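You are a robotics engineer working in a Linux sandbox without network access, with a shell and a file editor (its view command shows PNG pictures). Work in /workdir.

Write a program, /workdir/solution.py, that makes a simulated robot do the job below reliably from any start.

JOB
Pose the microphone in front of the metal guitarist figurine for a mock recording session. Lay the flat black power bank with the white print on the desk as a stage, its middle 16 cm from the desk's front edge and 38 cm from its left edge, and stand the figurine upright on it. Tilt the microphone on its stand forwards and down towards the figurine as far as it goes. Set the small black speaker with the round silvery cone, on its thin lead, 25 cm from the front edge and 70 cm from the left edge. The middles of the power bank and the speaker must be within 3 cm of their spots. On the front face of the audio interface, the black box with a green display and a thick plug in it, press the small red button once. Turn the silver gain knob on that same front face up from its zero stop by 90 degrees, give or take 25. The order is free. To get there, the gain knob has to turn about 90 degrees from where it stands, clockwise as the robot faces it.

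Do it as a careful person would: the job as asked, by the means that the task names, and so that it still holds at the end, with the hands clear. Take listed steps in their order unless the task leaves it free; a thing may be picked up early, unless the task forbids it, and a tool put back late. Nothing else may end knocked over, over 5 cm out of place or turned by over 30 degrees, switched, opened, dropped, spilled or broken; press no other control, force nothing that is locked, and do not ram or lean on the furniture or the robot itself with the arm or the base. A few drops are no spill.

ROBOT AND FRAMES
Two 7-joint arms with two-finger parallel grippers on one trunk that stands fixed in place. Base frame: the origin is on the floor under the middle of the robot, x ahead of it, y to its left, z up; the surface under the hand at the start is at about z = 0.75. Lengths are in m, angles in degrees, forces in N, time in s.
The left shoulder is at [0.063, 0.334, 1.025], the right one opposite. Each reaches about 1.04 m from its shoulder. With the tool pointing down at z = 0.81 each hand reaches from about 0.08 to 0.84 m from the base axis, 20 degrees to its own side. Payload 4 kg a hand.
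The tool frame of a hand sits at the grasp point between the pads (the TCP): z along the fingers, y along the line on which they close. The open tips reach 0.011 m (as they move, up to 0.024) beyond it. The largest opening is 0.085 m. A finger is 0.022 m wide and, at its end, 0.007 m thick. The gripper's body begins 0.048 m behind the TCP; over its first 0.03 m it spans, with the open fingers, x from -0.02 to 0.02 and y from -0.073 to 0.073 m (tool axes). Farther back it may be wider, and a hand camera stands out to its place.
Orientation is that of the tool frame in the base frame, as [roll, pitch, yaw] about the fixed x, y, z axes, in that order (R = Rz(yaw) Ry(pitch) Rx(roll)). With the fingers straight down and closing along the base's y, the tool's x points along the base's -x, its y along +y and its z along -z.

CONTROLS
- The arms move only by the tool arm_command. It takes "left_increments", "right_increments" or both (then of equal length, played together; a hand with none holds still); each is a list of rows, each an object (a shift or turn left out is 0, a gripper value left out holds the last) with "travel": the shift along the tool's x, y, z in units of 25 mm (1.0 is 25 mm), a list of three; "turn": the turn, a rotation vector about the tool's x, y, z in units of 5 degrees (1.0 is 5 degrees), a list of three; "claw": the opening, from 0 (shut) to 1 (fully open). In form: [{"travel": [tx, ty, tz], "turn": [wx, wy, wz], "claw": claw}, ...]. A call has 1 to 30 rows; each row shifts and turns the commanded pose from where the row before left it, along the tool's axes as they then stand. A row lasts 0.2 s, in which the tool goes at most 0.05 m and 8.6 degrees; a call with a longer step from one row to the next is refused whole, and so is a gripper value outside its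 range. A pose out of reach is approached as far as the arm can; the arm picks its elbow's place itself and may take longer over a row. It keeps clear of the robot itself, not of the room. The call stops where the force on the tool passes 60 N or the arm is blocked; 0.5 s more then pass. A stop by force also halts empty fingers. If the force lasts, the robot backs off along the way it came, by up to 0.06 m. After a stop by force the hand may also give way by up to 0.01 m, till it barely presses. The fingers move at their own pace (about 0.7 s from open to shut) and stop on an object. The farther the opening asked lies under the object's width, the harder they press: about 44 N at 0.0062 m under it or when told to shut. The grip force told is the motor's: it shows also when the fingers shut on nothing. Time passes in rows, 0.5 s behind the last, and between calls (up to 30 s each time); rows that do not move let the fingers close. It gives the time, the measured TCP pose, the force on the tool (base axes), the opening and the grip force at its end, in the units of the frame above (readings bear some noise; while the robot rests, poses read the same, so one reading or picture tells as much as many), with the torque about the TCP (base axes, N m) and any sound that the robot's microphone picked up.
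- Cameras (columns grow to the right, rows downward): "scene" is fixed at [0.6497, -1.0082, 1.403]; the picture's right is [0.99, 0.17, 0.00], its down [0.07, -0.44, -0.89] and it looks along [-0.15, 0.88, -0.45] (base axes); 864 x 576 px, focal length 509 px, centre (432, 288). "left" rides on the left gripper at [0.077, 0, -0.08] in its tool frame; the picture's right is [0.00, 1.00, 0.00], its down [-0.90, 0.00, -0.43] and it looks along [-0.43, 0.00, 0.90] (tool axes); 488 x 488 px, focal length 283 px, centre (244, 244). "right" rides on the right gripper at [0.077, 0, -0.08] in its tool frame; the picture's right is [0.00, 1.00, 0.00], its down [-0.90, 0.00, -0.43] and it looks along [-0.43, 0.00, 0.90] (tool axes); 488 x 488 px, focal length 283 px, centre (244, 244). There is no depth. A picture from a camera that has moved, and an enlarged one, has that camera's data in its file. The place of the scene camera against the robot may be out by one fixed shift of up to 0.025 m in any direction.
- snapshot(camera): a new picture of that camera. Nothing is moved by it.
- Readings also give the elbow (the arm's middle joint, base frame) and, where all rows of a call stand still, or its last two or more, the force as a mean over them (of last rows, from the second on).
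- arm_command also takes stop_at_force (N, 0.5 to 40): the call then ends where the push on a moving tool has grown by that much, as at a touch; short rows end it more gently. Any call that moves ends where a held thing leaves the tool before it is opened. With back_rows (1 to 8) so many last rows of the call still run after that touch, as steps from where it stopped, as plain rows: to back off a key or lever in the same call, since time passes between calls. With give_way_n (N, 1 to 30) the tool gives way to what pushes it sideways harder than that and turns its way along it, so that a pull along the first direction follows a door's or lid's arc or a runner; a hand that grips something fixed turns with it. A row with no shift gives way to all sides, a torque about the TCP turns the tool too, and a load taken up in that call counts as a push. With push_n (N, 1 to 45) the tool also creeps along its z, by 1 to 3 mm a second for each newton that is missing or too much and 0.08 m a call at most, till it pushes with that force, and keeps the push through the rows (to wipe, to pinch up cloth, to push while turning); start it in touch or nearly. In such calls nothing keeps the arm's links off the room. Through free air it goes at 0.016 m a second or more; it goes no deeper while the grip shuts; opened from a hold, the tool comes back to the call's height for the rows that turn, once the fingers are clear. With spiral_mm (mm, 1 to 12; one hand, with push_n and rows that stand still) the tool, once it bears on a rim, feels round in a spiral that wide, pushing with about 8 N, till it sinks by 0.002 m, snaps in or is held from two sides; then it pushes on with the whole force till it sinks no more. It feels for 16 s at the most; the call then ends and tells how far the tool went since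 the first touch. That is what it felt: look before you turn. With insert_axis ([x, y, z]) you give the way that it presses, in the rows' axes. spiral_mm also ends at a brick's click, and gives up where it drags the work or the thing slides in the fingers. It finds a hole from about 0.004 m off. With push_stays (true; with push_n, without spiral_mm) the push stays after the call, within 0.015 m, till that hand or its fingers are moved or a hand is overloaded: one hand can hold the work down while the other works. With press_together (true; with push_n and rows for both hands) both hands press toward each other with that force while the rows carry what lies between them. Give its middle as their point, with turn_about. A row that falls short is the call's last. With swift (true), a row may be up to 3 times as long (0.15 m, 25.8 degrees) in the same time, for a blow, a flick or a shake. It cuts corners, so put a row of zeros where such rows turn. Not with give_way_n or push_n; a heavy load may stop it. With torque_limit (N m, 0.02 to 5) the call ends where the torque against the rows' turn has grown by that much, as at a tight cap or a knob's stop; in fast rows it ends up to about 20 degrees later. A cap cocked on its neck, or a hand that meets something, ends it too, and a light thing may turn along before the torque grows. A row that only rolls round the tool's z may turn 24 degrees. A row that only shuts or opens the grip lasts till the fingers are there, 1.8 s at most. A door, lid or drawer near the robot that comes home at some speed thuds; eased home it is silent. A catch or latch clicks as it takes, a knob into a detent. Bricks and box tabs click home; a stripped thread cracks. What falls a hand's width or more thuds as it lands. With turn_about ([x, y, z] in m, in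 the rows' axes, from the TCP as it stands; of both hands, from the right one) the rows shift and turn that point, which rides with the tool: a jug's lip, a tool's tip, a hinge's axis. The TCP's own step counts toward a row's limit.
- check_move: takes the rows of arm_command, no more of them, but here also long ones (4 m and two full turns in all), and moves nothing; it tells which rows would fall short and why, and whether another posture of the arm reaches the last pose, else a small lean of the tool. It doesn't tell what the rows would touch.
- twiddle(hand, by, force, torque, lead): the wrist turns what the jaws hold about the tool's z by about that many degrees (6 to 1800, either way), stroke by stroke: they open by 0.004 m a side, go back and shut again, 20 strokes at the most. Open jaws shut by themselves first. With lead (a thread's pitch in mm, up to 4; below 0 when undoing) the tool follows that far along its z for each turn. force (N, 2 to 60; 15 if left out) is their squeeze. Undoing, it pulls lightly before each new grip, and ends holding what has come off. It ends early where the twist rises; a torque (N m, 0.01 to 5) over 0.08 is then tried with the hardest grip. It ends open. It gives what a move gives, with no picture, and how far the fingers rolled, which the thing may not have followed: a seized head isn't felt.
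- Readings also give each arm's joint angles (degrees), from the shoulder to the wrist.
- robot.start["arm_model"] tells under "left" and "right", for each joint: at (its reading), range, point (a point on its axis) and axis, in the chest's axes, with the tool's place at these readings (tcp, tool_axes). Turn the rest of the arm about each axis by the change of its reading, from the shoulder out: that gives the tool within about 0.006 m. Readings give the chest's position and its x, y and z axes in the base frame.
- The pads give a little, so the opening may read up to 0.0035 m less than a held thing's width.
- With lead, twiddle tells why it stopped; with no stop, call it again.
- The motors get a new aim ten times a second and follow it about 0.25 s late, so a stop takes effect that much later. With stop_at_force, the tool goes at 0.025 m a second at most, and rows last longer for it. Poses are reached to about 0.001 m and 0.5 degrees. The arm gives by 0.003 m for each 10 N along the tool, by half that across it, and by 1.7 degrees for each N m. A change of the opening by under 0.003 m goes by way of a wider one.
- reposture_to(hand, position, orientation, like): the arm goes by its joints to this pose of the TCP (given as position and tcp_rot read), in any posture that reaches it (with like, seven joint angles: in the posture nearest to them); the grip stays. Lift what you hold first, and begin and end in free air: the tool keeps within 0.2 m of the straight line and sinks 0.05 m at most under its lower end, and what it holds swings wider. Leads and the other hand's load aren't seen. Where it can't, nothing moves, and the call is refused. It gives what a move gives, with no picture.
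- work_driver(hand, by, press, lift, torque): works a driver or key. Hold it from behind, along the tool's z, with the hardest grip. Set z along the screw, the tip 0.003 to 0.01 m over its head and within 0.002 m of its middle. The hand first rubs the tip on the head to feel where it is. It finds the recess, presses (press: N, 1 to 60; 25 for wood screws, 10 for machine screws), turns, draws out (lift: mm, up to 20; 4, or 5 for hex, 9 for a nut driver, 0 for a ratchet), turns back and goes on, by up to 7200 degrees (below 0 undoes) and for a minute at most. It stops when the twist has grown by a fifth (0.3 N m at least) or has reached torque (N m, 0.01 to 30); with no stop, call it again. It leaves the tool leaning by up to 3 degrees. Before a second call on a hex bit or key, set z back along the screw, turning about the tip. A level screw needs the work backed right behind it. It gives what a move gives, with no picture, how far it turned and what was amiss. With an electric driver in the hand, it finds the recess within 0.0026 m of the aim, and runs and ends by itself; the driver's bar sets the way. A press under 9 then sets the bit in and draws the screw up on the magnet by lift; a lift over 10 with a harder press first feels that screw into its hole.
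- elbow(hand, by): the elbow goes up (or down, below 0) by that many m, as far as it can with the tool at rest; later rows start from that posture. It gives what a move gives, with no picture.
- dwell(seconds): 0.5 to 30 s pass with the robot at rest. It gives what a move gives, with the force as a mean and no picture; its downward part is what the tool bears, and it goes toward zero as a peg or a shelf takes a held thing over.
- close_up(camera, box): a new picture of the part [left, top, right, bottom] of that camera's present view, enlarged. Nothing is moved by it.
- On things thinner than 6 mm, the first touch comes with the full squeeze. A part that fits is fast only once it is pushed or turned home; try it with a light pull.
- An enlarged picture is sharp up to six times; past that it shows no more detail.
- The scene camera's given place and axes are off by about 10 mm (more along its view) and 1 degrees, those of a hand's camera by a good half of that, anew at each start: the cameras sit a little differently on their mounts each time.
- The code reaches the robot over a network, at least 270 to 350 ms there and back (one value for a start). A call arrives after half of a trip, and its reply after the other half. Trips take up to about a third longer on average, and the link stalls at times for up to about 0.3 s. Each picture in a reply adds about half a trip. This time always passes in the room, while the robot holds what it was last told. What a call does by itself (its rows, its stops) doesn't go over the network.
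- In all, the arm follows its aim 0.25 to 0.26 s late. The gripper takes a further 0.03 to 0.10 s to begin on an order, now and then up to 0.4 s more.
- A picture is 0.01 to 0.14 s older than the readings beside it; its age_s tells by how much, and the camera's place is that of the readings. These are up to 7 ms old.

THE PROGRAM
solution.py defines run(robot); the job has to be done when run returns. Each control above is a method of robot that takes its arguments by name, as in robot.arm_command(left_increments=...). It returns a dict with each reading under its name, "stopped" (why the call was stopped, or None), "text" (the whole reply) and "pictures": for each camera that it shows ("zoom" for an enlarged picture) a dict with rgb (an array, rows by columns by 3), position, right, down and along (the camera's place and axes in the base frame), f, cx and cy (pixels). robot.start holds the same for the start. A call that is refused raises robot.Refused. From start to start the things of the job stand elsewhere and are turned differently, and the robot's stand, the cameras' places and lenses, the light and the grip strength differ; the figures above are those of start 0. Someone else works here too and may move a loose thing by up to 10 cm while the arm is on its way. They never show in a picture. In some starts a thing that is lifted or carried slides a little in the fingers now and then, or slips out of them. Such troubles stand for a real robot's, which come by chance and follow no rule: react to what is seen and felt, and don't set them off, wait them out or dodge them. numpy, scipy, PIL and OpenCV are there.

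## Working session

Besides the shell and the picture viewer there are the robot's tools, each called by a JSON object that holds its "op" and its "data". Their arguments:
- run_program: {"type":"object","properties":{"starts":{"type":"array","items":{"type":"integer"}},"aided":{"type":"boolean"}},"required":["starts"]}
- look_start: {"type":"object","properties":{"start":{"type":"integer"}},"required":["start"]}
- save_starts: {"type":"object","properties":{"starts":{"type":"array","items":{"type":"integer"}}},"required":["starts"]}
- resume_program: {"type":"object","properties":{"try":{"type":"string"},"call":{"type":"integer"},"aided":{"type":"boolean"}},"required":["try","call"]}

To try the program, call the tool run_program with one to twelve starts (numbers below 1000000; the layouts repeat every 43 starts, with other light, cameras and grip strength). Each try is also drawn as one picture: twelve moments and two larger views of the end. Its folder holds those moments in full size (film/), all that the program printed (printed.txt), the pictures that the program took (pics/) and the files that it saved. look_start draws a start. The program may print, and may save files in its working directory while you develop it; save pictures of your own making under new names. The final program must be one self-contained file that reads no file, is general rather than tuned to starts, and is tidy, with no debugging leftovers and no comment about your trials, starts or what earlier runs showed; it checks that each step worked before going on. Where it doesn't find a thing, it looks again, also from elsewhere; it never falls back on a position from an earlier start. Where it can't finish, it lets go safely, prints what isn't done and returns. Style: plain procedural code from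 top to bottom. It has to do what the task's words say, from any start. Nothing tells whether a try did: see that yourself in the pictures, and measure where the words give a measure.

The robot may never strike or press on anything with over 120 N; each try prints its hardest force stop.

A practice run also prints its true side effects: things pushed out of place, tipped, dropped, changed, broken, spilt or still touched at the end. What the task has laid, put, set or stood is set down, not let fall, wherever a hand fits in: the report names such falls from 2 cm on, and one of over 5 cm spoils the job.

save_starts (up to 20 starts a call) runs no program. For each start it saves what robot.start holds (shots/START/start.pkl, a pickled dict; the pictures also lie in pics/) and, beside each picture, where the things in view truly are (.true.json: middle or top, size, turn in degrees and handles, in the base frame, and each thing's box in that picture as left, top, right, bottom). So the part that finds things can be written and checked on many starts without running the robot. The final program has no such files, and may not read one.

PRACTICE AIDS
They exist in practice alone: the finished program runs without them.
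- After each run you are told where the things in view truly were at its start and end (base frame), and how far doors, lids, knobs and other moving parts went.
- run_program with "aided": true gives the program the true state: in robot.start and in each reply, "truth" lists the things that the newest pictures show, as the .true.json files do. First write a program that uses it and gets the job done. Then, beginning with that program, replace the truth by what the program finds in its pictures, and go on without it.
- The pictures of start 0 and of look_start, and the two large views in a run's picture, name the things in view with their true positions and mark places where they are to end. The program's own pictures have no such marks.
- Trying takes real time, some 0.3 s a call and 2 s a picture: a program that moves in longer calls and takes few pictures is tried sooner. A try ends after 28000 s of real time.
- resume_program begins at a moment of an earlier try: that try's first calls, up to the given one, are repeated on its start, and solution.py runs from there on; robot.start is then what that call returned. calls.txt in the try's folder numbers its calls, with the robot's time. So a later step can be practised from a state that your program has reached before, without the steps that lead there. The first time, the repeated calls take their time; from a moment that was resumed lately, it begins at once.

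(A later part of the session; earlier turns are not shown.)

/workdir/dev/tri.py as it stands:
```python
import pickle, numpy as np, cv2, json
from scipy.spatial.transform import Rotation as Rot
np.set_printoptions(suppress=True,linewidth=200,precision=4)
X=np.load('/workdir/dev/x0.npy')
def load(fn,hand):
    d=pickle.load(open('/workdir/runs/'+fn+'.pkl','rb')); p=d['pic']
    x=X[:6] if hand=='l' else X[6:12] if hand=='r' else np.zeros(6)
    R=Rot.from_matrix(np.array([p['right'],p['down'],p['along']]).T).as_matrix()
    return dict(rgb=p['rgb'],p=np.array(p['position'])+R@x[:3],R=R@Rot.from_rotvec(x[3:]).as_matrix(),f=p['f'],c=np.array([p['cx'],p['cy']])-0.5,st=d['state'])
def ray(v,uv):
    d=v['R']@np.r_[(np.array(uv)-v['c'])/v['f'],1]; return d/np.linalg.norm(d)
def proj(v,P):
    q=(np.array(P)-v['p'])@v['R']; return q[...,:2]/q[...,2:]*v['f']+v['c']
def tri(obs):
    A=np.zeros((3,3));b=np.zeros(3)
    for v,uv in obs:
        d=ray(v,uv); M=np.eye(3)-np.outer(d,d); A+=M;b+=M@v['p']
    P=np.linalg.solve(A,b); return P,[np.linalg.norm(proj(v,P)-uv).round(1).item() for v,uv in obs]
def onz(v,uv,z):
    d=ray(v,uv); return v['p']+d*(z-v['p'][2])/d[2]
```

View /workdir/pics/b.png

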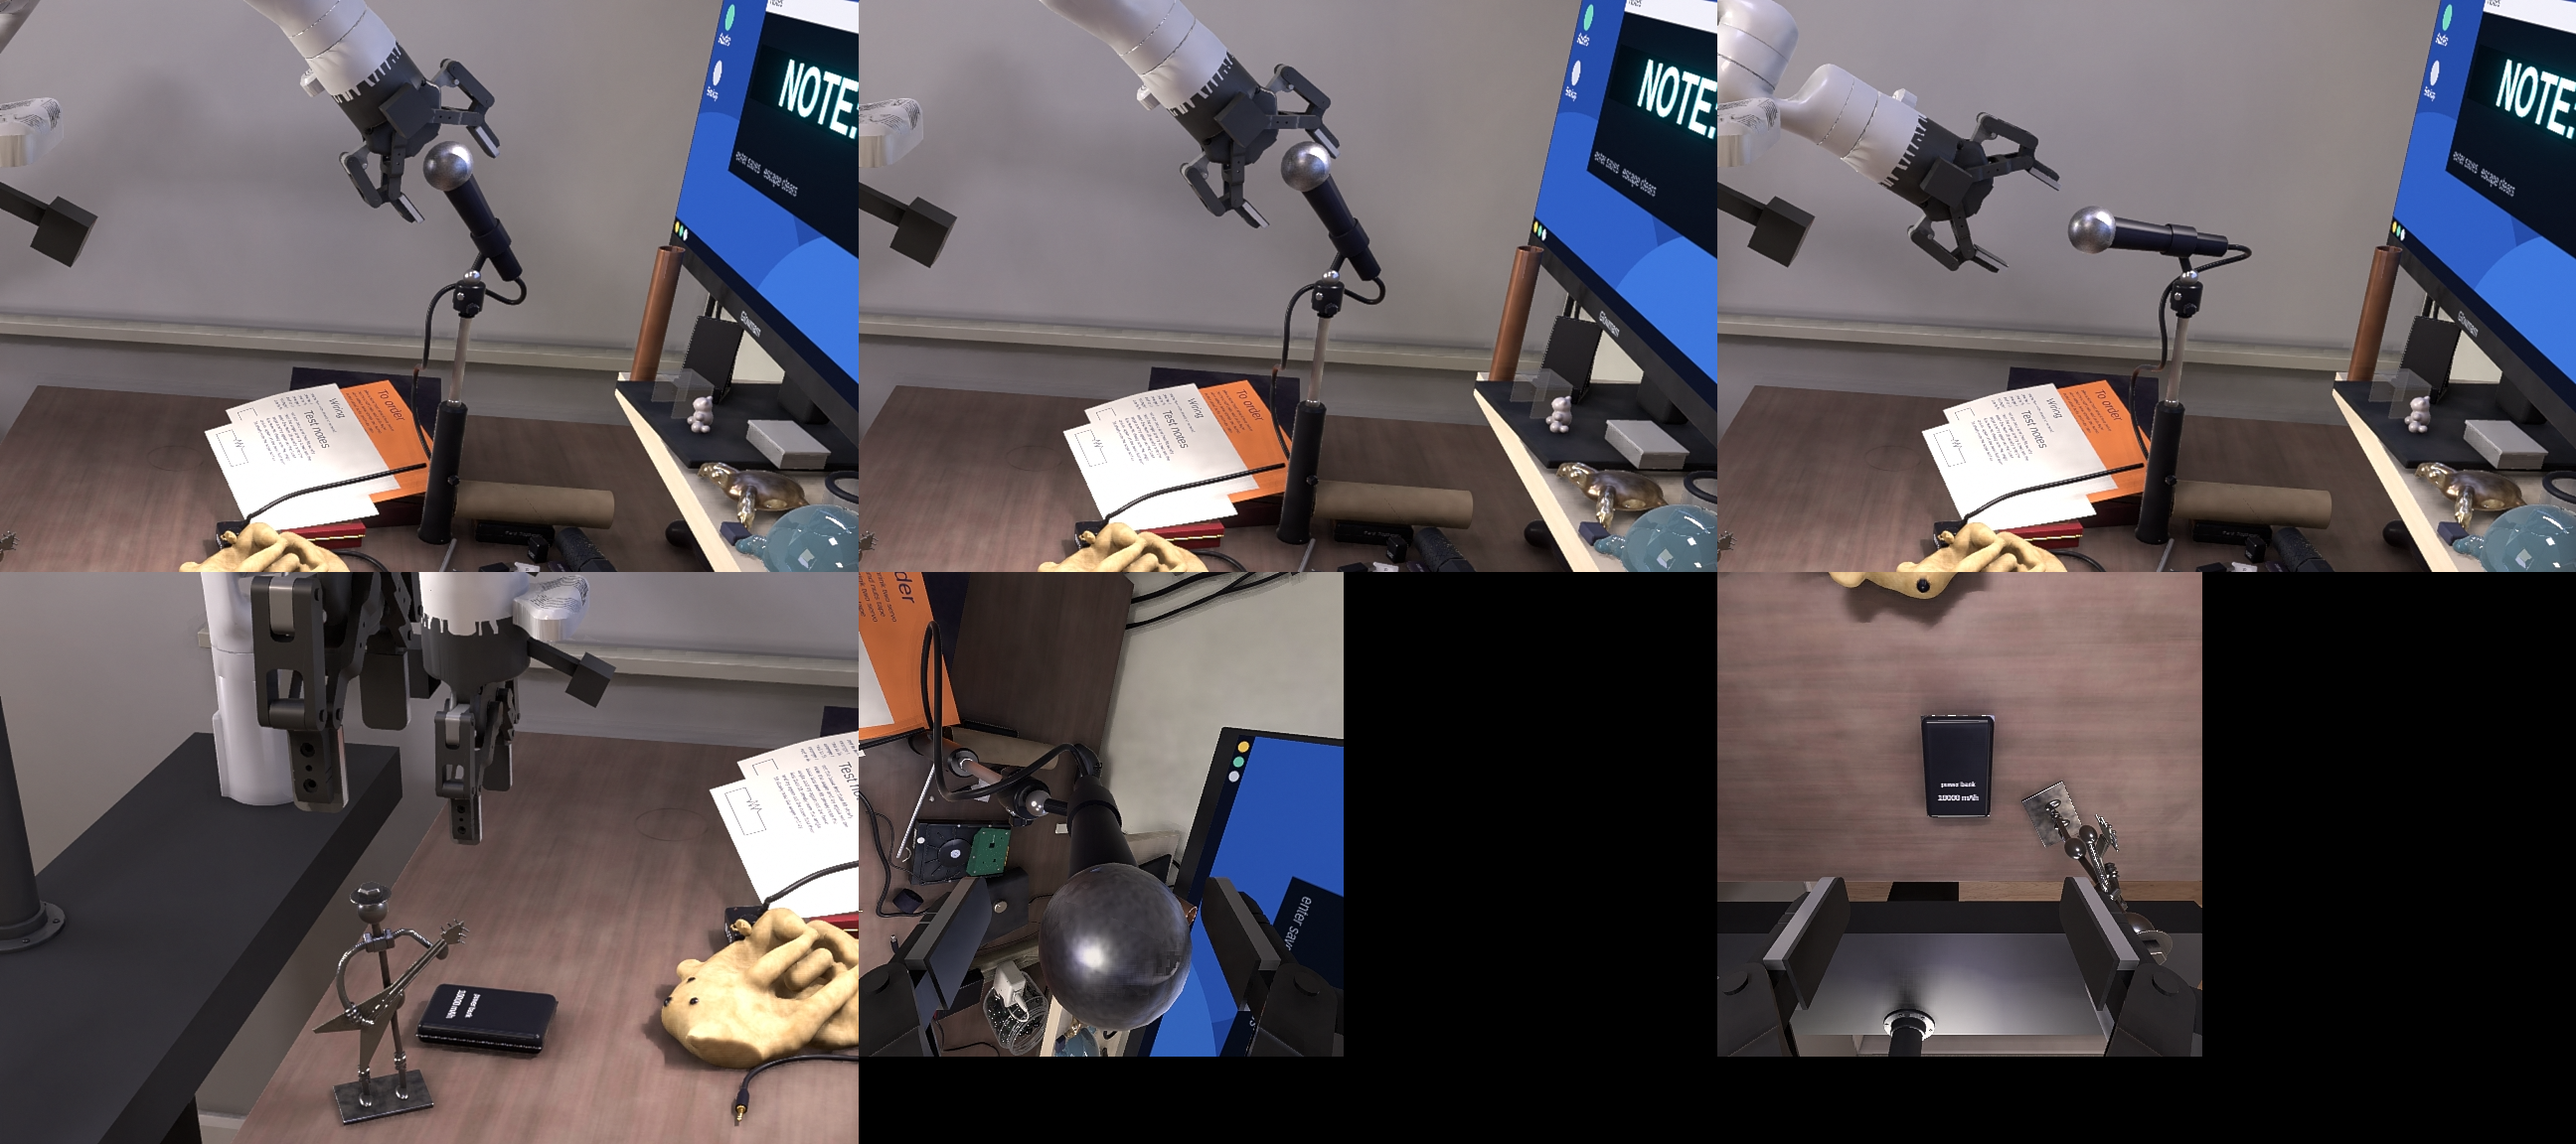

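```bash
cd /workdir; grep -o "stopped in row.*" runs/004_start0/printed.txt; cat > /tmp/t.py <<'EOF'
src=open('dev/cal0.py').read().split('def solve')[0]
import io,contextlib
with contextlib.redirect_stdout(io.StringIO()): exec(src)
np.set_printoptions(suppress=True,linewidth=200)
idx={v['n']:i for i,v in enumerate(V)}
ia=np.concatenate([[idx[p[0]['n']]]*len(p[2]) for p in P]); ib=np.concatenate([[idx[p[1]['n']]]*len(p[2]) for p in P])
ra=np.concatenate([p[2] for p in P]); rb=np.concatenate([p[3] for p in P])
p0=np.array([v['p'] for v in V]); R0=np.array([v['R'] for v in V]); h=np.array([v['hand']=='r' for v in V]).astype(int)
def res(x):
    x=x.reshape(-1,6); d=x[h]+x[2:]
    p=p0+np.einsum('nij,nj->ni',R0,d[:,:3]); R=R0@Rot.from_rotvec(d[:,3:]).as_matrix()
    A=np.einsum('nij,nj->ni',R[ia],ra); B=np.einsum('nij,nj->ni',R[ib],rb); t=p[ib]-p[ia]
    nA=np.cross(t,A); nB=np.cross(t,B)
    return 283*(nA*B).sum(1)/np.sqrt((np.einsum('ni,nij->nj',nA,R[ib])[:,:2]**2).sum(1)+(np.einsum('ni,nij->nj',nB,R[ia])[:,:2]**2).sum(1))
for sp,sr in ((0.0001,0.0002),(0.0004,0.001),(0.001,0.003)):
    sig=np.array([[0.006]*3+[0.01]*3]*2+[[sp]*3+[sr]*3]*len(V)).ravel()
    x=np.zeros(len(sig))
    for sc in (3,1,0.4,0.3):
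        for it in range(2):
            w=1/np.sqrt(1+(res(x)/sc)**2)
            r=least_squares(lambda x:np.r_[w*res(x)/0.25,x/sig],x,x_scale=sig,max_nfev=3); x=r.x
    sd=np.sqrt(np.diag(np.linalg.inv(r.jac.T@r.jac)))
    print((x.reshape(-1,6)*1000).round(2)); print((sd[:12]*1000).round(2),np.median(abs(res(x))))
EOF
python3 /tmp/t.py
```

```text
stopped in row 5 (right hand): the force on the tool changed by as much as was asked; the commanded pose now lies on the row's line, as far along as the tool got []
[[  2.11  -1.34   4.17  -0.68  -5.89   3.39]
 [  1.98  -7.31  -8.29 -10.47  -5.27  -1.65]
 [  0.03   0.03   0.01  -0.13   0.07  -0.04]
 [  0.02   0.     0.04   0.04   0.13   0.03]
 [  0.02  -0.07   0.04   0.1    0.06  -0.2 ]
 [ -0.03  -0.04  -0.05   0.14  -0.2    0.12]
 [ -0.04   0.07  -0.03  -0.15  -0.06   0.09]
 [ -0.07   0.     0.06   0.06  -0.23   0.13]
 [ -0.01  -0.03  -0.     0.07   0.01  -0.11]
 [  0.01   0.05   0.04  -0.26   0.09  -0.  ]
 [  0.05   0.01  -0.07   0.12   0.15  -0.09]
 [  0.02   0.07  -0.02  -0.08   0.01   0.05]
 [ -0.08  -0.11   0.01   0.15  -0.08  -0.  ]
 [  0.06   0.01  -0.01  -0.06   0.05   0.02]]
[0.31 0.15 0.22 0.29 0.57 0.29 0.21 0.18 0.21 0.32 0.34 0.27] 0.3231679444670561
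[[  1.62  -1.4    4.74  -0.55  -5.22   4.  ]
 [  2.53  -7.04  -8.28 -10.44  -6.2   -0.58]
 [  0.07  -0.13   0.07  -0.59   0.42  -0.41]
 [ -0.1    0.18   0.1   -0.02   0.4   -0.49]
 [  0.08  -0.2    0.16   0.41  -0.18  -0.22]
 [ -0.01   0.07  -0.09   0.57  -0.43   0.78]
 [ -0.03   0.07  -0.22  -0.37  -0.27   0.38]
 [  0.08   0.03   0.28   0.78  -0.45   0.08]
 [ -0.28   0.06   0.1    0.17  -0.01  -1.67]
 [ -0.19  -0.72  -0.26  -2.46   0.12   0.54]
 [ -0.35   0.41   0.05   1.35   1.01  -0.49]
 [  0.24   0.68  -0.05   0.78   0.24   0.75]
 [  0.29  -0.34   0.08   0.06  -0.84   0.22]
 [  0.22  -0.15  -0.24  -0.79  -0.13   0.56]]
[0.48 0.3  0.63 0.62 0.92 0.79 0.35 0.32 0.62 0.67 0.66 0.74] 0.3211366016827859
[[  0.75  -1.75   8.35   0.57  -4.18   5.85]
 [  1.94  -5.17  -5.1   -7.13  -4.57   1.69]
 [  0.15  -0.37   0.61  -2.66   1.94   0.  ]
 [ -0.6   -0.28  -0.07   0.26  -1.58  -3.18]
 [  0.46  -0.47   0.42   1.88  -0.46   0.82]
 [ -0.89   0.45  -0.13   2.35   0.57   2.34]
 [  0.9    0.62  -0.59  -1.78  -0.84   0.54]
 [  2.93  -0.85  -0.2   -0.24  -4.03   0.13]
 [ -1.65   3.39   0.4    8.09   1.84  -7.44]
 [ -0.31  -4.82  -1.73 -11.08  -2.94   1.93]
 [ -1.78   1.58   2.19   7.12   1.08   1.02]
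 [  1.39   1.18   0.13  -0.93  -3.01   2.57]
 [ -0.74  -0.04  -0.09  -0.8    3.85   0.68]
 [  0.22  -0.58  -0.84  -2.8    2.8    1.26]]
[0.71 0.6  1.24 1.5  1.71 1.89 0.53 0.52 1.22 1.34 1.32 1.76] 0.322689943664743
```

```bash
cd /workdir; cat > /tmp/t.py <<'EOF'
import sys; sys.path.insert(0,'/workdir/dev')
from tri import *
Rn=Rot.from_euler('xyz',[-25.5,0,90],degrees=True).as_matrix()
out=[]
for n,h in (('left1','l'),('right4','r'),('right7','r')):
    v=load('003_start0/'+n,h); x=X[:6] if h=='l' else X[6:]
    v['p']=np.array([0.077,0,-0.08])+Rn@x[:3]; v['R']=Rn@Rot.from_rotvec(x[3:]).as_matrix()
    im=cv2.resize((255*(v['rgb']/255.)**0.6).astype(np.uint8),None,fx=4,fy=4,interpolation=cv2.INTER_CUBIC)
    w,e=(0.0425,0.011) if n!='right7' else (0,0.0245)
    for s in (1,-1):
        for xx in (-0.011,0.011):
            for y in (w,w+0.007):
                for z in (e,e-0.0375):
                    u=(proj(v,[xx,s*y,z])+0.5)*4
                    cv2.circle(im,(int(u[0]),int(u[1])),3,(255,0,0),-1)
    out.append(im[280*4:])
cv2.imwrite('pics/a.png',np.vstack(out)[...,::-1])
EOF
python3 /tmp/t.py
```

```text
(no output)
```

View /workdir/pics/a.png

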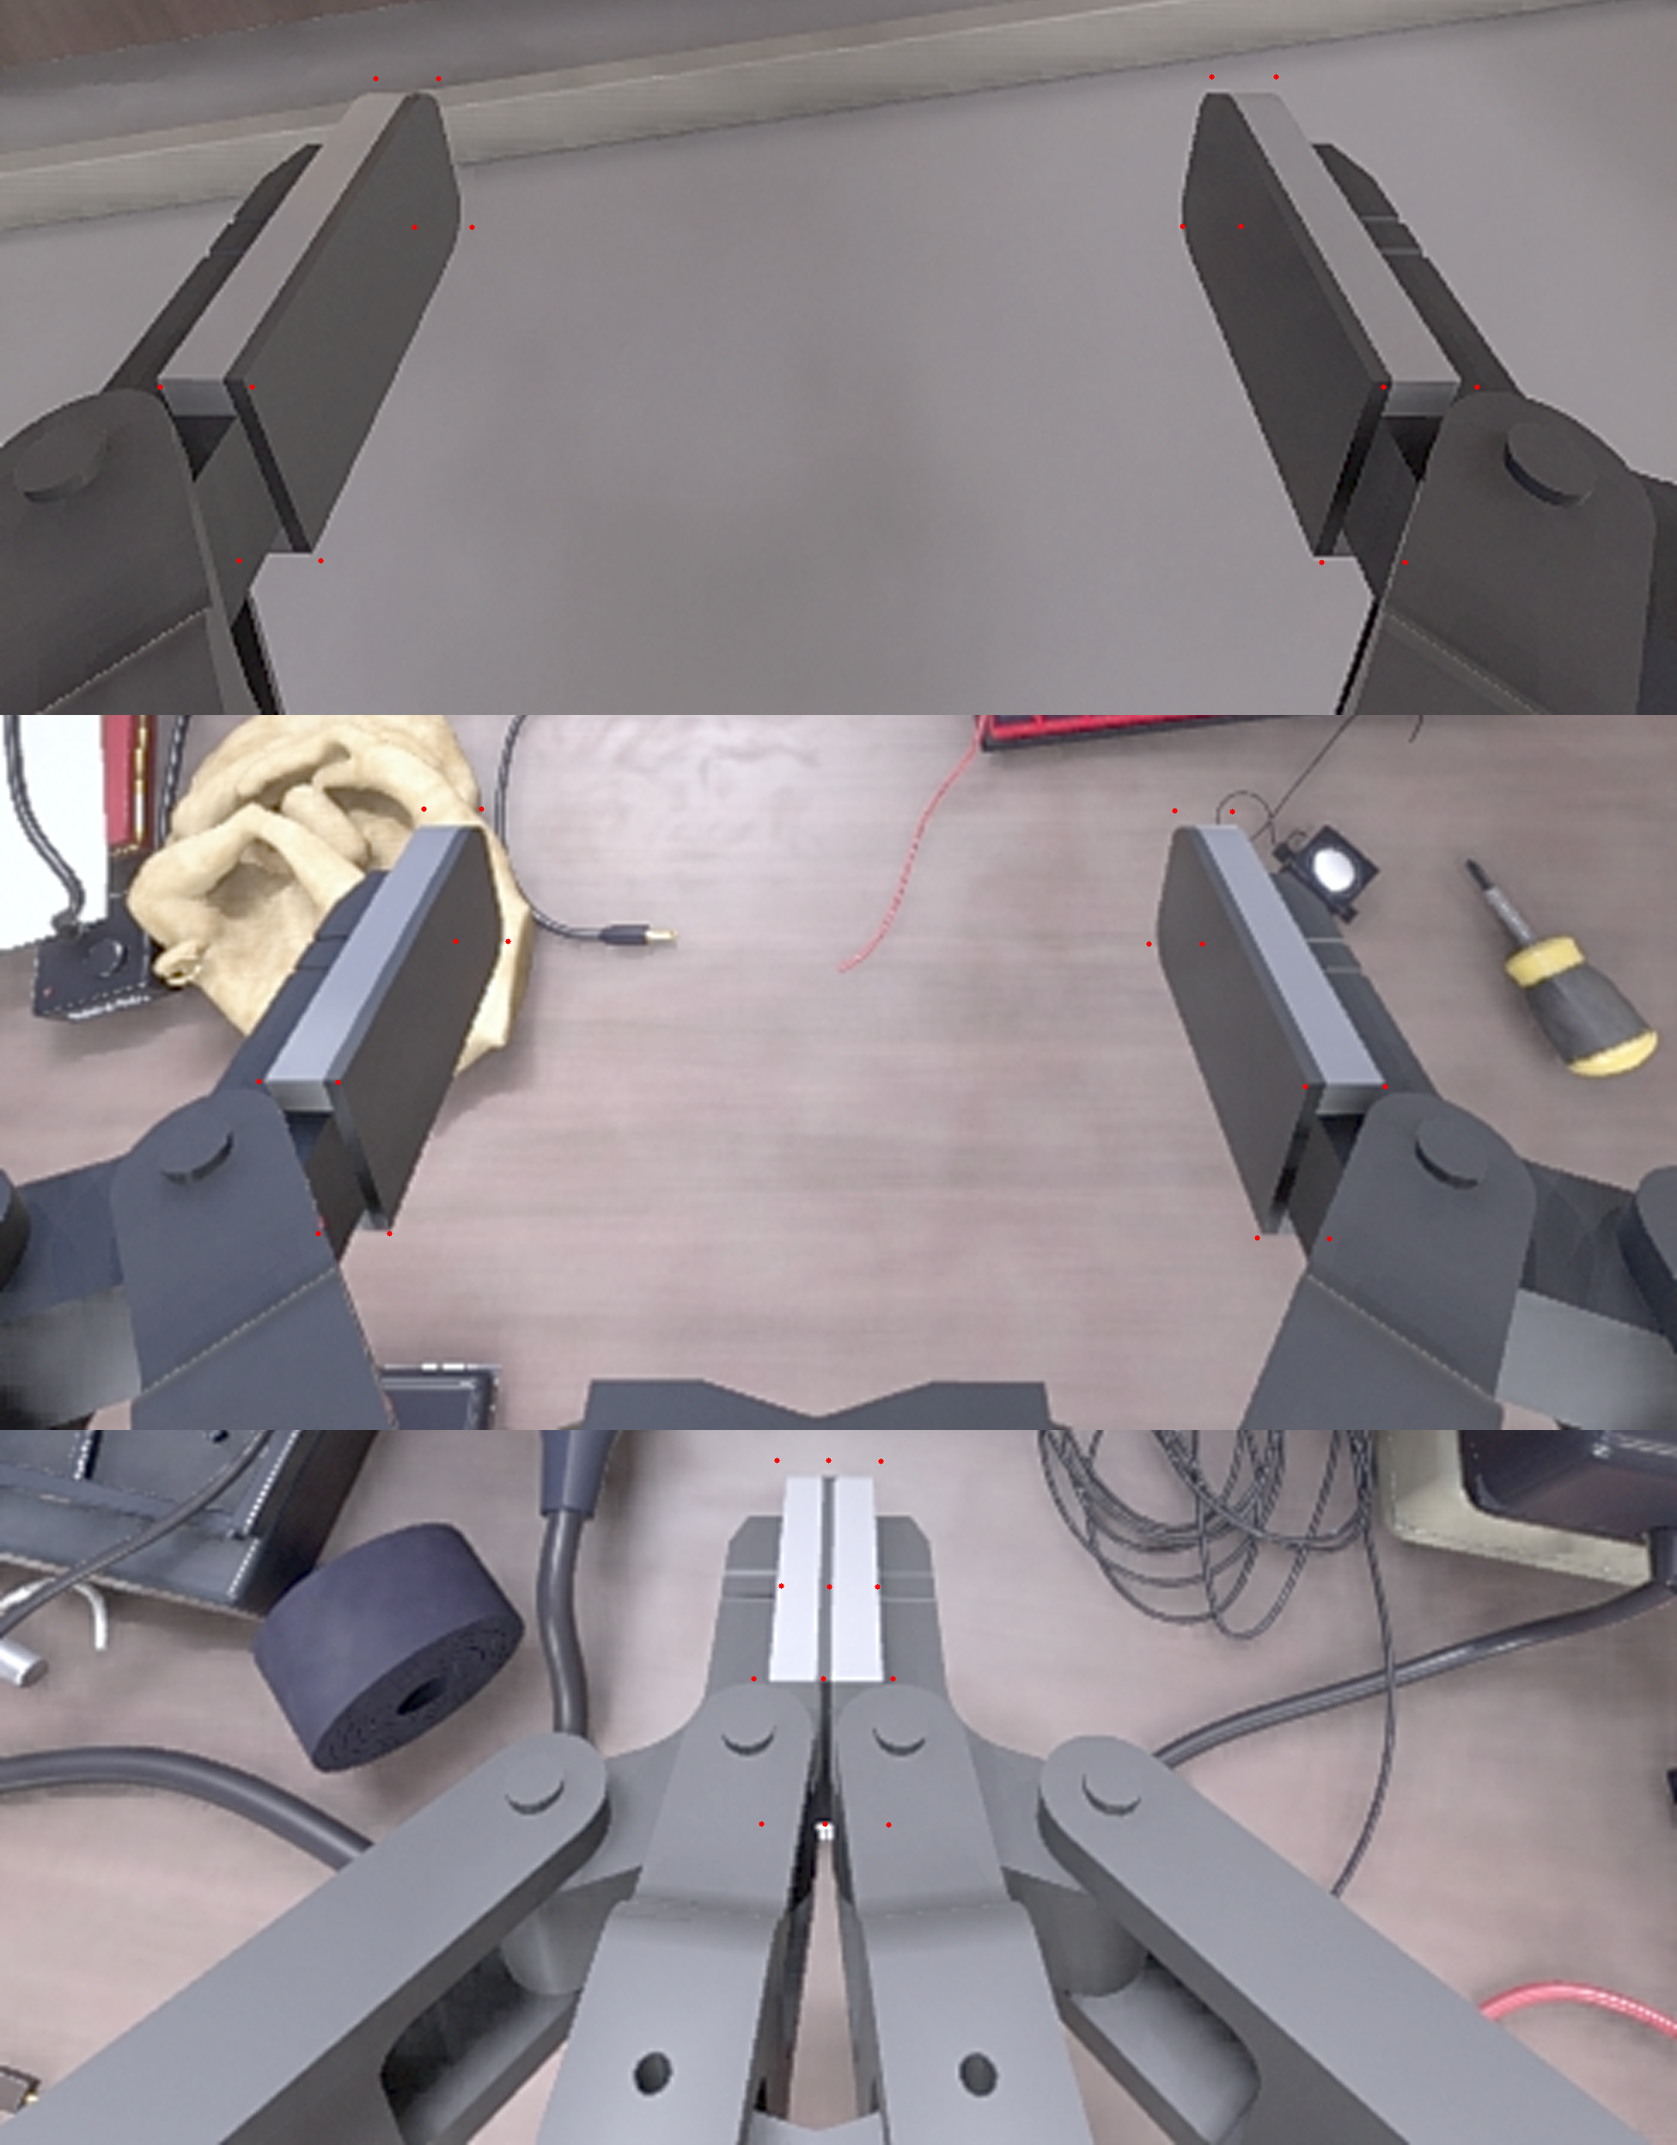

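```bash
cd /workdir; cat > dev/aided.py <<'EOF'
import numpy as np, cv2, pickle
from scipy.spatial.transform import Rotation

DESK_Z = 0.75
UP = np.array([0., 0, 1])
now, aim = {}, {}
count = [0]
def turn(axis, deg):
    axis = np.asarray(axis, float)
    return Rotation.from_rotvec(axis / np.linalg.norm(axis) * deg, degrees=True).as_matrix()
def tool(heading=0, lean=0, roll=0):
    return turn(UP, heading) @ turn([0, 1, 0], -lean) @ turn(UP, roll) @ np.diag([1., -1, -1])
def measured(hand):
    return np.array(now[hand + '_position']), Rotation.from_euler('xyz', now[hand + '_tcp_rot'], degrees=True).as_matrix()
def T(name):
    return [t for t in now['truth'] if t['name'] == name][0]
def brief():
    out = []
    for t in now['truth']:
        if t['name'] in ('power bank', 'guitarist figurine', 'small speaker'): out.append(f"{t['name'][0]}{t['centre']} {t['yaw']} {t['tilt']}")
        if t['name'] in ('microphone', 'gain knob', 'phantom power button'): out.append(f"{t['name'][:2]} {t['now']}")
    return ' '.join(out)
def follow(robot, hand, poses, step=0.04, spin=8.0, **kw):
    rows, marks = [], []
    p, R = aim[hand]
    for p1, R1 in poses:
        w = Rotation.from_matrix(R.T @ R1).as_rotvec(degrees=True)
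        n = int(max(1, np.ceil(np.linalg.norm(p1 - p) / step), np.ceil(np.linalg.norm(w) / spin)))
        d = (p1 - p) / n
        for i in range(n):
            rows.append({'travel': (R.T @ d / 0.025).tolist(), 'turn': (w / n / 5).tolist()})
            R = R @ Rotation.from_rotvec(w / n, degrees=True).as_matrix()
        p = p1
    for i in range(0, len(rows), 30):
        now.update(robot.arm_command(**{hand + '_increments': rows[i:i + 30]}, **kw))
        if now['stopped']: break
    q, Q = measured(hand)
    F = np.linalg.norm(now[hand + '_contact_force'])
    print(f"{now['clock']:.1f} {hand[0]}", q.round(4), ((q - p) * 1000).round(1), 'F', now[hand + '_contact_force'], 'w', now[hand + '_width'], 'q', np.round(now[hand + '_joint angles']).astype(int), brief(), now['stopped'] or '', [l for l in now['text'].split('\n') if not l.startswith(('left', 'right', 'chest', 'clock', 'stopped'))] or '')
    short = np.linalg.norm(q - p) > 0.006 + 0.001 * F
    aim[hand] = (q, Q) if now['stopped'] or short else (p, R)
    return not (now['stopped'] or short)
def move(robot, hand, p, R=None, **kw):
    return follow(robot, hand, [(np.array(p, float), aim[hand][1] if R is None else R)], **kw)
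def claw(robot, hand, w):
    now.update(robot.arm_command(**{hand + '_increments': [{'claw': w / 0.085}]}))
    print(f"{now['clock']:.1f} claw", w, now[hand + '_width'], now[hand + '_grip_force'], now[hand + '_contact_force'], brief(), now['stopped'] or '')
    return now[hand + '_width']
def look(robot, hand, name, box=None):
    now.update(robot.snapshot(camera=hand) if box is None else robot.close_up(camera=hand, box=box))
    pic = now['pictures'][hand if box is None else 'zoom']
    count[0] += 1
    pickle.dump(dict(pic=pic, hand=hand, state={k: v for k, v in now.items() if k != 'pictures'}), open('%02d_%s.pkl' % (count[0], name), 'wb'))
def wrap(a, period=360): return (a + period / 2) % period - period / 2
HOME = {'left': np.array([0.36, 0.35, 1.17]), 'right': np.array([0.36, -0.42, 1.17])}
def where(name):
    t = T(name); c = np.array(t['centre']); yaw = t['yaw']
    if name == 'guitarist figurine':
        c = c + turn(UP, yaw - 5) @ [-0.0093, 0.0008, 0]; yaw += 24.4
    if name == 'power bank': yaw += 90
    return np.array([c[0], c[1], t['foot_top_z'][0]]), yaw
def carry(robot, hand, name, goal, goal_yaw, height, width, opening, hover):
    for attempt in range(4):
        p, yaw = where(name)
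        if T(name)['tilt'] > 20: return
        swing = 0 if goal_yaw is None else wrap(goal_yaw - yaw, 360 if 'fig' in name else 180)
        roll = wrap(yaw + swing / 2, 180) - swing / 2
        here = aim[hand][0]
        follow(robot, hand, [(np.r_[here[:2], max(here[2], 1.0)], aim[hand][1]), (np.r_[(here[:2] + p[:2]) / 2, 1.02], tool()), (np.r_[p[:2], 1.0], tool(0, 0, roll))])
        look(robot, hand, name[0] + 'high')
        if np.linalg.norm(where(name)[0] - p) > 0.004: print('MOVED high'); continue
        claw(robot, hand, opening)
        move(robot, hand, p + UP * (height + hover), step=0.025)
        look(robot, hand, name[0] + 'hover')
        if np.linalg.norm(where(name)[0] - p) > 0.004: print('MOVED hover'); continue
        move(robot, hand, p + UP * height, step=0.005, stop_at_force=6)
        look(robot, hand, name[0] + 'at')
        if np.linalg.norm(where(name)[0] - p) > 0.004: print('MOVED at'); continue
        claw(robot, hand, 0)
        ok = move(robot, hand, np.r_[p[:2], goal[2] + height + 0.02], step=0.01)
        ok = ok and follow(robot, hand, [(np.r_[p[:2] + (goal - p)[:2] * k / 4, goal[2] + height + 0.02], tool(0, 0, roll + swing * k / 4)) for k in (1, 2, 3, 4)], step=0.02, spin=7)
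        look(robot, hand, name[0] + 'held')
        if ok:
            move(robot, hand, goal + UP * (height - 0.005), step=0.002, stop_at_force=4)
        claw(robot, hand, opening)
        move(robot, hand, aim[hand][0] + UP * (hover + 0.02), step=0.02)
        look(robot, hand, name[0] + 'done')
        if ok: break
    move(robot, hand, np.r_[aim[hand][0][:2], 1.05])
    claw(robot, hand, 0.085)
def run(robot):
    now.update(robot.start)
    for h in HOME:
        aim[h] = measured(h)
        pickle.dump(dict(pic=robot.start['pictures'][h], hand=h, state={k: v for k, v in now.items() if k != 'pictures'}), open('00_start%s.pkl' % h, 'wb'))
    top = T('desk front strip')['top']; front, left = top[0] - 0.145, top[1] + 0.87
    for h, s in (('left', 1), ('right', -1)):
        move(robot, h, [0.38, s * 0.3, 1.17], tool(0, 0, -s * 90))
        look(robot, h, 'survey')
    for h, s in (('left', 1), ('right', -1)):
        move(robot, h, [0.36, s * 0.09, 1.15], tool(0, 25, 0))
        look(robot, h, 'survey')
        move(robot, h, HOME[h], tool(0, 25, 0))
        look(robot, h, 'survey')
    stage = np.array([front + 0.16, left - 0.38, DESK_Z])
    carry(robot, 'left', 'power bank', stage, 90, 0.021, 0.066, 0.085, 0.05)
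    b, yaw = where('power bank')
    carry(robot, 'left', 'guitarist figurine', b + UP * 0.02, 90 + wrap(yaw - 90, 180), 0.166, 0.028, 0.07, 0.05)
    move(robot, 'left', HOME['left'], tool(0, 25))
    carry(robot, 'right', 'small speaker', np.array([front + 0.25, left - 0.70, DESK_Z]), None, 0.027, 0.031, 0.055, 0.05)
    # panel
    move(robot, 'right', [0.52, -0.18, 1.05], tool(0, 40))
    look(robot, 'right', 'pfar')
    look(robot, 'right', 'pfarz', box=[104, 0, 384, 280])
    k = np.array(T('gain knob')['centre']); a = turn(UP, 9.2)[:, 0]; b = k + [0.008, -0.021, 0]
    move(robot, 'right', k - a * 0.13 + UP * 0.10, tool(0, 50))
    look(robot, 'right', 'pmid', box=[124, 60, 364, 300])
    R = tool(9.2, 47)
    edge = R @ [0.0095, 0, 0.023]
    claw(robot, 'right', 0.024)
    move(robot, 'right', k - edge - a * 0.04 + UP * 0.01, R)
    look(robot, 'right', 'pnear', box=[84, 50, 404, 370])
    def at(deg, back=0):
        Q = turn(a, deg)
        return k + Q @ (UP * 0.002 - edge) + a * (0.001 - back), Q @ R
    move(robot, 'right', *at(-5, 0.015))
    move(robot, 'right', *at(-5), step=0.003, stop_at_force=4)
    for i in range(3):
        claw(robot, 'right', 0.012)
        follow(robot, 'right', [at(d) for d in range(0, 26, 5)])
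        claw(robot, 'right', 0.022)
        follow(robot, 'right', [at(d) for d in range(20, -6, -5)])
    move(robot, 'right', k - edge - a * 0.04 + UP * 0.01, R, step=0.01)
    look(robot, 'right', 'pnear', box=[84, 50, 404, 370])
    look(robot, 'right', 'pknob', box=[184, 150, 304, 270])
    claw(robot, 'right', 0)
    move(robot, 'right', b - edge - a * 0.010, R, step=0.01)
    move(robot, 'right', b - edge + a * 0.002, R, step=0.0007, stop_at_force=3)
    move(robot, 'right', k - edge - a * 0.04 + UP * 0.01 + [0.003, -0.02, 0], R, step=0.01)
    look(robot, 'right', 'pnear', box=[84, 50, 404, 370])
    move(robot, 'right', k - a * 0.2 + UP * 0.25, tool(0, 35))
    claw(robot, 'right', 0.085)
    move(robot, 'right', HOME['right'], tool(0, 25))
    # microphone
    for y, hd in ((0.33, -20), (0.05, 15)):
        move(robot, 'left', [0.56, y, 1.27], tool(hd, 55))
        look(robot, 'left', 'mic')
    pv = np.array(T('microphone')['pivot']); arm = np.array([-0.0408, -0.0125, 0.1164]); ax = np.array([0.3, -0.954, 0])
    def tcp(deg):
        R = tool(17.5, 45 + deg * 0.3, 90)
        return pv + turn(ax, deg) @ arm + R[:, 2] * 0.010 - np.sign(R[2, 1]) * R[:, 1] * 0.019, R
    p, R = tcp(-8)
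    move(robot, 'left', p - R[:, 2] * 0.09, R)
    look(robot, 'left', 'mic')
    move(robot, 'left', p, R, step=0.02)
    follow(robot, 'left', [tcp(d) for d in range(-6, 21, 2)])
    follow(robot, 'left', [tcp(d) for d in range(22, 45, 2)])
    for d in range(46, 66, 2):
        move(robot, 'left', *tcp(d))
        if np.linalg.norm(now['left_contact_force']) > 33: break
    p, R = tcp(37)
    follow(robot, 'left', [(p, R), (p - R[:, 2] * 0.09, R)], step=0.015)
    look(robot, 'left', 'micdone')
    move(robot, 'left', [0.52, 0.33, 1.25], tool(-20, 50))
    look(robot, 'left', 'micdone')
    for h, s in (('left', 1), ('right', -1)):
        move(robot, h, [0.36, s * 0.09, 1.15], tool(0, 25, 0))
        look(robot, h, 'final')
        move(robot, h, HOME[h], tool(0, 25, 0))
        look(robot, h, 'final')
EOF
cp dev/aided.py solution.py
```

```text
(no output)
```

{"op": "run_program", "data": {"starts": [4], "aided": true}}

```text
start 4: the program ran to its end; ended at 219 s after 125 calls; force stops 0; side effects: none; picture: runs/007_start4/film.png
truly, at the start (base frame, m): power bank middle [0.434, 0.112, 0.76], turned -90.0 degrees; desk front strip top [0.455, -0.25, 0.75], turned -90.0 degrees; guitarist figurine middle [0.391, -0.044, 0.839], turned -63.0 degrees; microphone middle [0.856, 0.245, 1.135], turned to -20.0 degrees (shut -25.0, open 25.0); gain knob middle [0.941, -0.053, 0.774], turned to 0.0 degrees (shut 0.0, open 270.0); small speaker middle [0.655, -0.202, 0.758], turned 100.0 degrees
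truly, at the end (base frame, m): power bank middle [0.469, 0.238, 0.76], turned -180.0 degrees; desk front strip top [0.455, -0.25, 0.75], turned -90.0 degrees; guitarist figurine middle [0.475, 0.246, 0.859], turned 66.0 degrees; microphone middle [0.808, 0.23, 1.103], turned to 25.0 degrees (shut -25.0, open 25.0); phantom power button middle [0.947, -0.074, 0.774], slid to -0.0 (shut 0.0, open 0.003); gain knob middle [0.939, -0.053, 0.774], turned to 79.9 degrees (shut 0.0, open 270.0); small speaker middle [0.56, -0.079, 0.758], turned 100.0 degrees
truly, parts that move: microphone turns from -25 (shut) to 25 (open) degrees: -20 at the start, -20 to 25 on the way, 25 at the end; gain knob turns from 0 (shut) to 270 (open) degrees: 0 at the start, 0 to 80 on the way, 79.9 at the end; mute button slides from 0 (shut) to 3 (open) mm: -0 at the start, -0 to -0 on the way, -0 at the end; head thumb screw turns from 0 (shut) to 180 (open) degrees: 0 at the start, 0 to 0 on the way, 0 at the end; left control key slides from 0 (shut) to 4 (open) mm: -0 at the start, -0 to -0 on the way, -0 at the end; system key slides from 0 (shut) to 4 (open) mm: -0 at the start, -0 to -0 on the way, -0 at the end; left shift key slides from 0 (shut) to 4 (open) mm: -0 at the start, -0 to -0 on the way, -0 at the end; left alt key slides from 0 (shut) to 4 (open) mm: -0 at the start, -0 to -0 on the way, -0 at the end
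4  0.7 18.9] F [4.3, 1.6, 20.4] w 0.0858 q [  48   32   39   90   53   20 -176] p[0.469, 0.238, 0.76] -180.0 0 g[0.475, 0.246, 0.859] 66.0 0 mi 22.0 ph -0.0 ga 79.9 s[0.56, -0.079, 0.758] 100.0 0  
193.2 l [0.7587 0.2145 1.0945] [ 1.9  0.8 19.9] F [3.9, 0.7, 21.1] w 0.0858 q [  51   34   43   91   53   18 -177] p[0.469, 0.238, 0.76] -180.0 0 g[0.475, 0.246, 0.859] 66.0 0 mi 23.7 ph -0.0 ga 79.9 s[0.56, -0.079, 0.758] 100.0 0  
194.2 l [0.7582 0.2141 1.0915] [ 2.4  0.7 21.1] F [1.9, 1.4, 24.2] w 0.0858 q [  53   34   46   92   52   16 -177] p[0.469, 0.238, 0.76] -180.0 0 g[0.475, 0.246, 0.859] 66.0 0 mi 25.0 ph -0.0 ga 79.9 s[0.56, -0.079, 0.758] 100.0 0  
195.3 l [0.7588 0.2143 1.0912] [ 3.9  1.2 25. ] F [9.0, 1.7, 29.3] w 0.0858 q [  55   36   51   93   49   13 -176] p[0.469, 0.238, 0.76] -180.0 0 g[0.475, 0.246, 0.859] 66.0 0 mi 25.0 ph -0.0 ga 79.9 s[0.56, -0.079, 0.758] 100.0 0  
196.3 l [0.7593 0.2144 1.0909] [ 5.1  1.5 28.9] F [13.1, 0.8, 34.4] w 0.0858 q [  58   38   54   94   47   10 -176] p[0.469, 0.238, 0.76] -180.0 0 g[0.475, 0.246, 0.859] 66.0 0 mi 25.0 ph -0.0 ga 79.9 s[0.56, -0.079, 0.758] 100.0 0  
199.0 l [0.6948 0.1956 1.1563] [-2.3  0.7  2.2] F [-0.4, -0.2, 0.2] w 0.0847 q [  56   22   40   89   37   33 -155] p[0.469, 0.238, 0.76] -180.0 0 g[0.475, 0.246, 0.859] 66.0 0 mi 25.0 ph -0.0 ga 79.9 s[0.56, -0.079, 0.758] 100.0 0  
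203.7 l [0.5181 0.3307 1.2494] [-1.9  0.7 -0.6] F [0.0, 0.0, -0.3] w 0.0847 q [ 86 -38  50  99  42  57 -16] p[0.469, 0.238, 0.76] -180.0 0 g[0.475, 0.246, 0.859] 66.0 0 mi 25.0 ph -0.0 ga 79.9 s[0.56, -0.079, 0.758] 100.0 0  
207.3 l [0.361  0.0922 1.1483] [ 1.   2.2 -1.7] F [0.6, 0.0, -0.1] w 0.0847 q [ 80  -4  24  97  23  74 -60] p[0.469, 0.238, 0.76] -180.0 0 g[0.475, 0.246, 0.859] 66.0 0 mi 25.0 ph -0.0 ga 79.9 s[0.56, -0.079, 0.758] 100.0 0  
210.9 l [0.3578 0.3516 1.1693] [-2.2  1.6 -0.7] F [-0.6, 0.5, 0.9] w 0.0847 q [ 75 -35  33 106  35  85 -40] p[0.469, 0.238, 0.76] -180.0 0 g[0.475, 0.246, 0.859] 66.0 0 mi 25.0 ph -0.0 ga 79.9 s[0.56, -0.079, 0.758] 100.0 0  
214.8 r [ 0.3575 -0.0876  1.1497] [-2.5  2.4 -0.3] F [0.2, 0.4, 0.0] w 0.0854 q [ 17  -2 -36  94  19  73 -56] p[0.469, 0.238, 0.76] -180.0 0 g[0.475, 0.246, 0.859] 66.0 0 mi 25.0 ph -0.0 ga 79.9 s[0.56, -0.079, 0.758] 100.0 0  
218.7 r [ 0.3553 -0.4189  1.1677] [-4.7  1.1 -2.3] F [0.1, 0.5, -0.1] w 0.0854 q [ 11 -21  23 104   3  71  12] p[0.469, 0.238, 0.76] -180.0 0 g[0.475, 0.246, 0.859] 66.0 0 mi 25.0 ph -0.0 ga 79.9 s[0.56, -0.079, 0.758] 100.0 0
```

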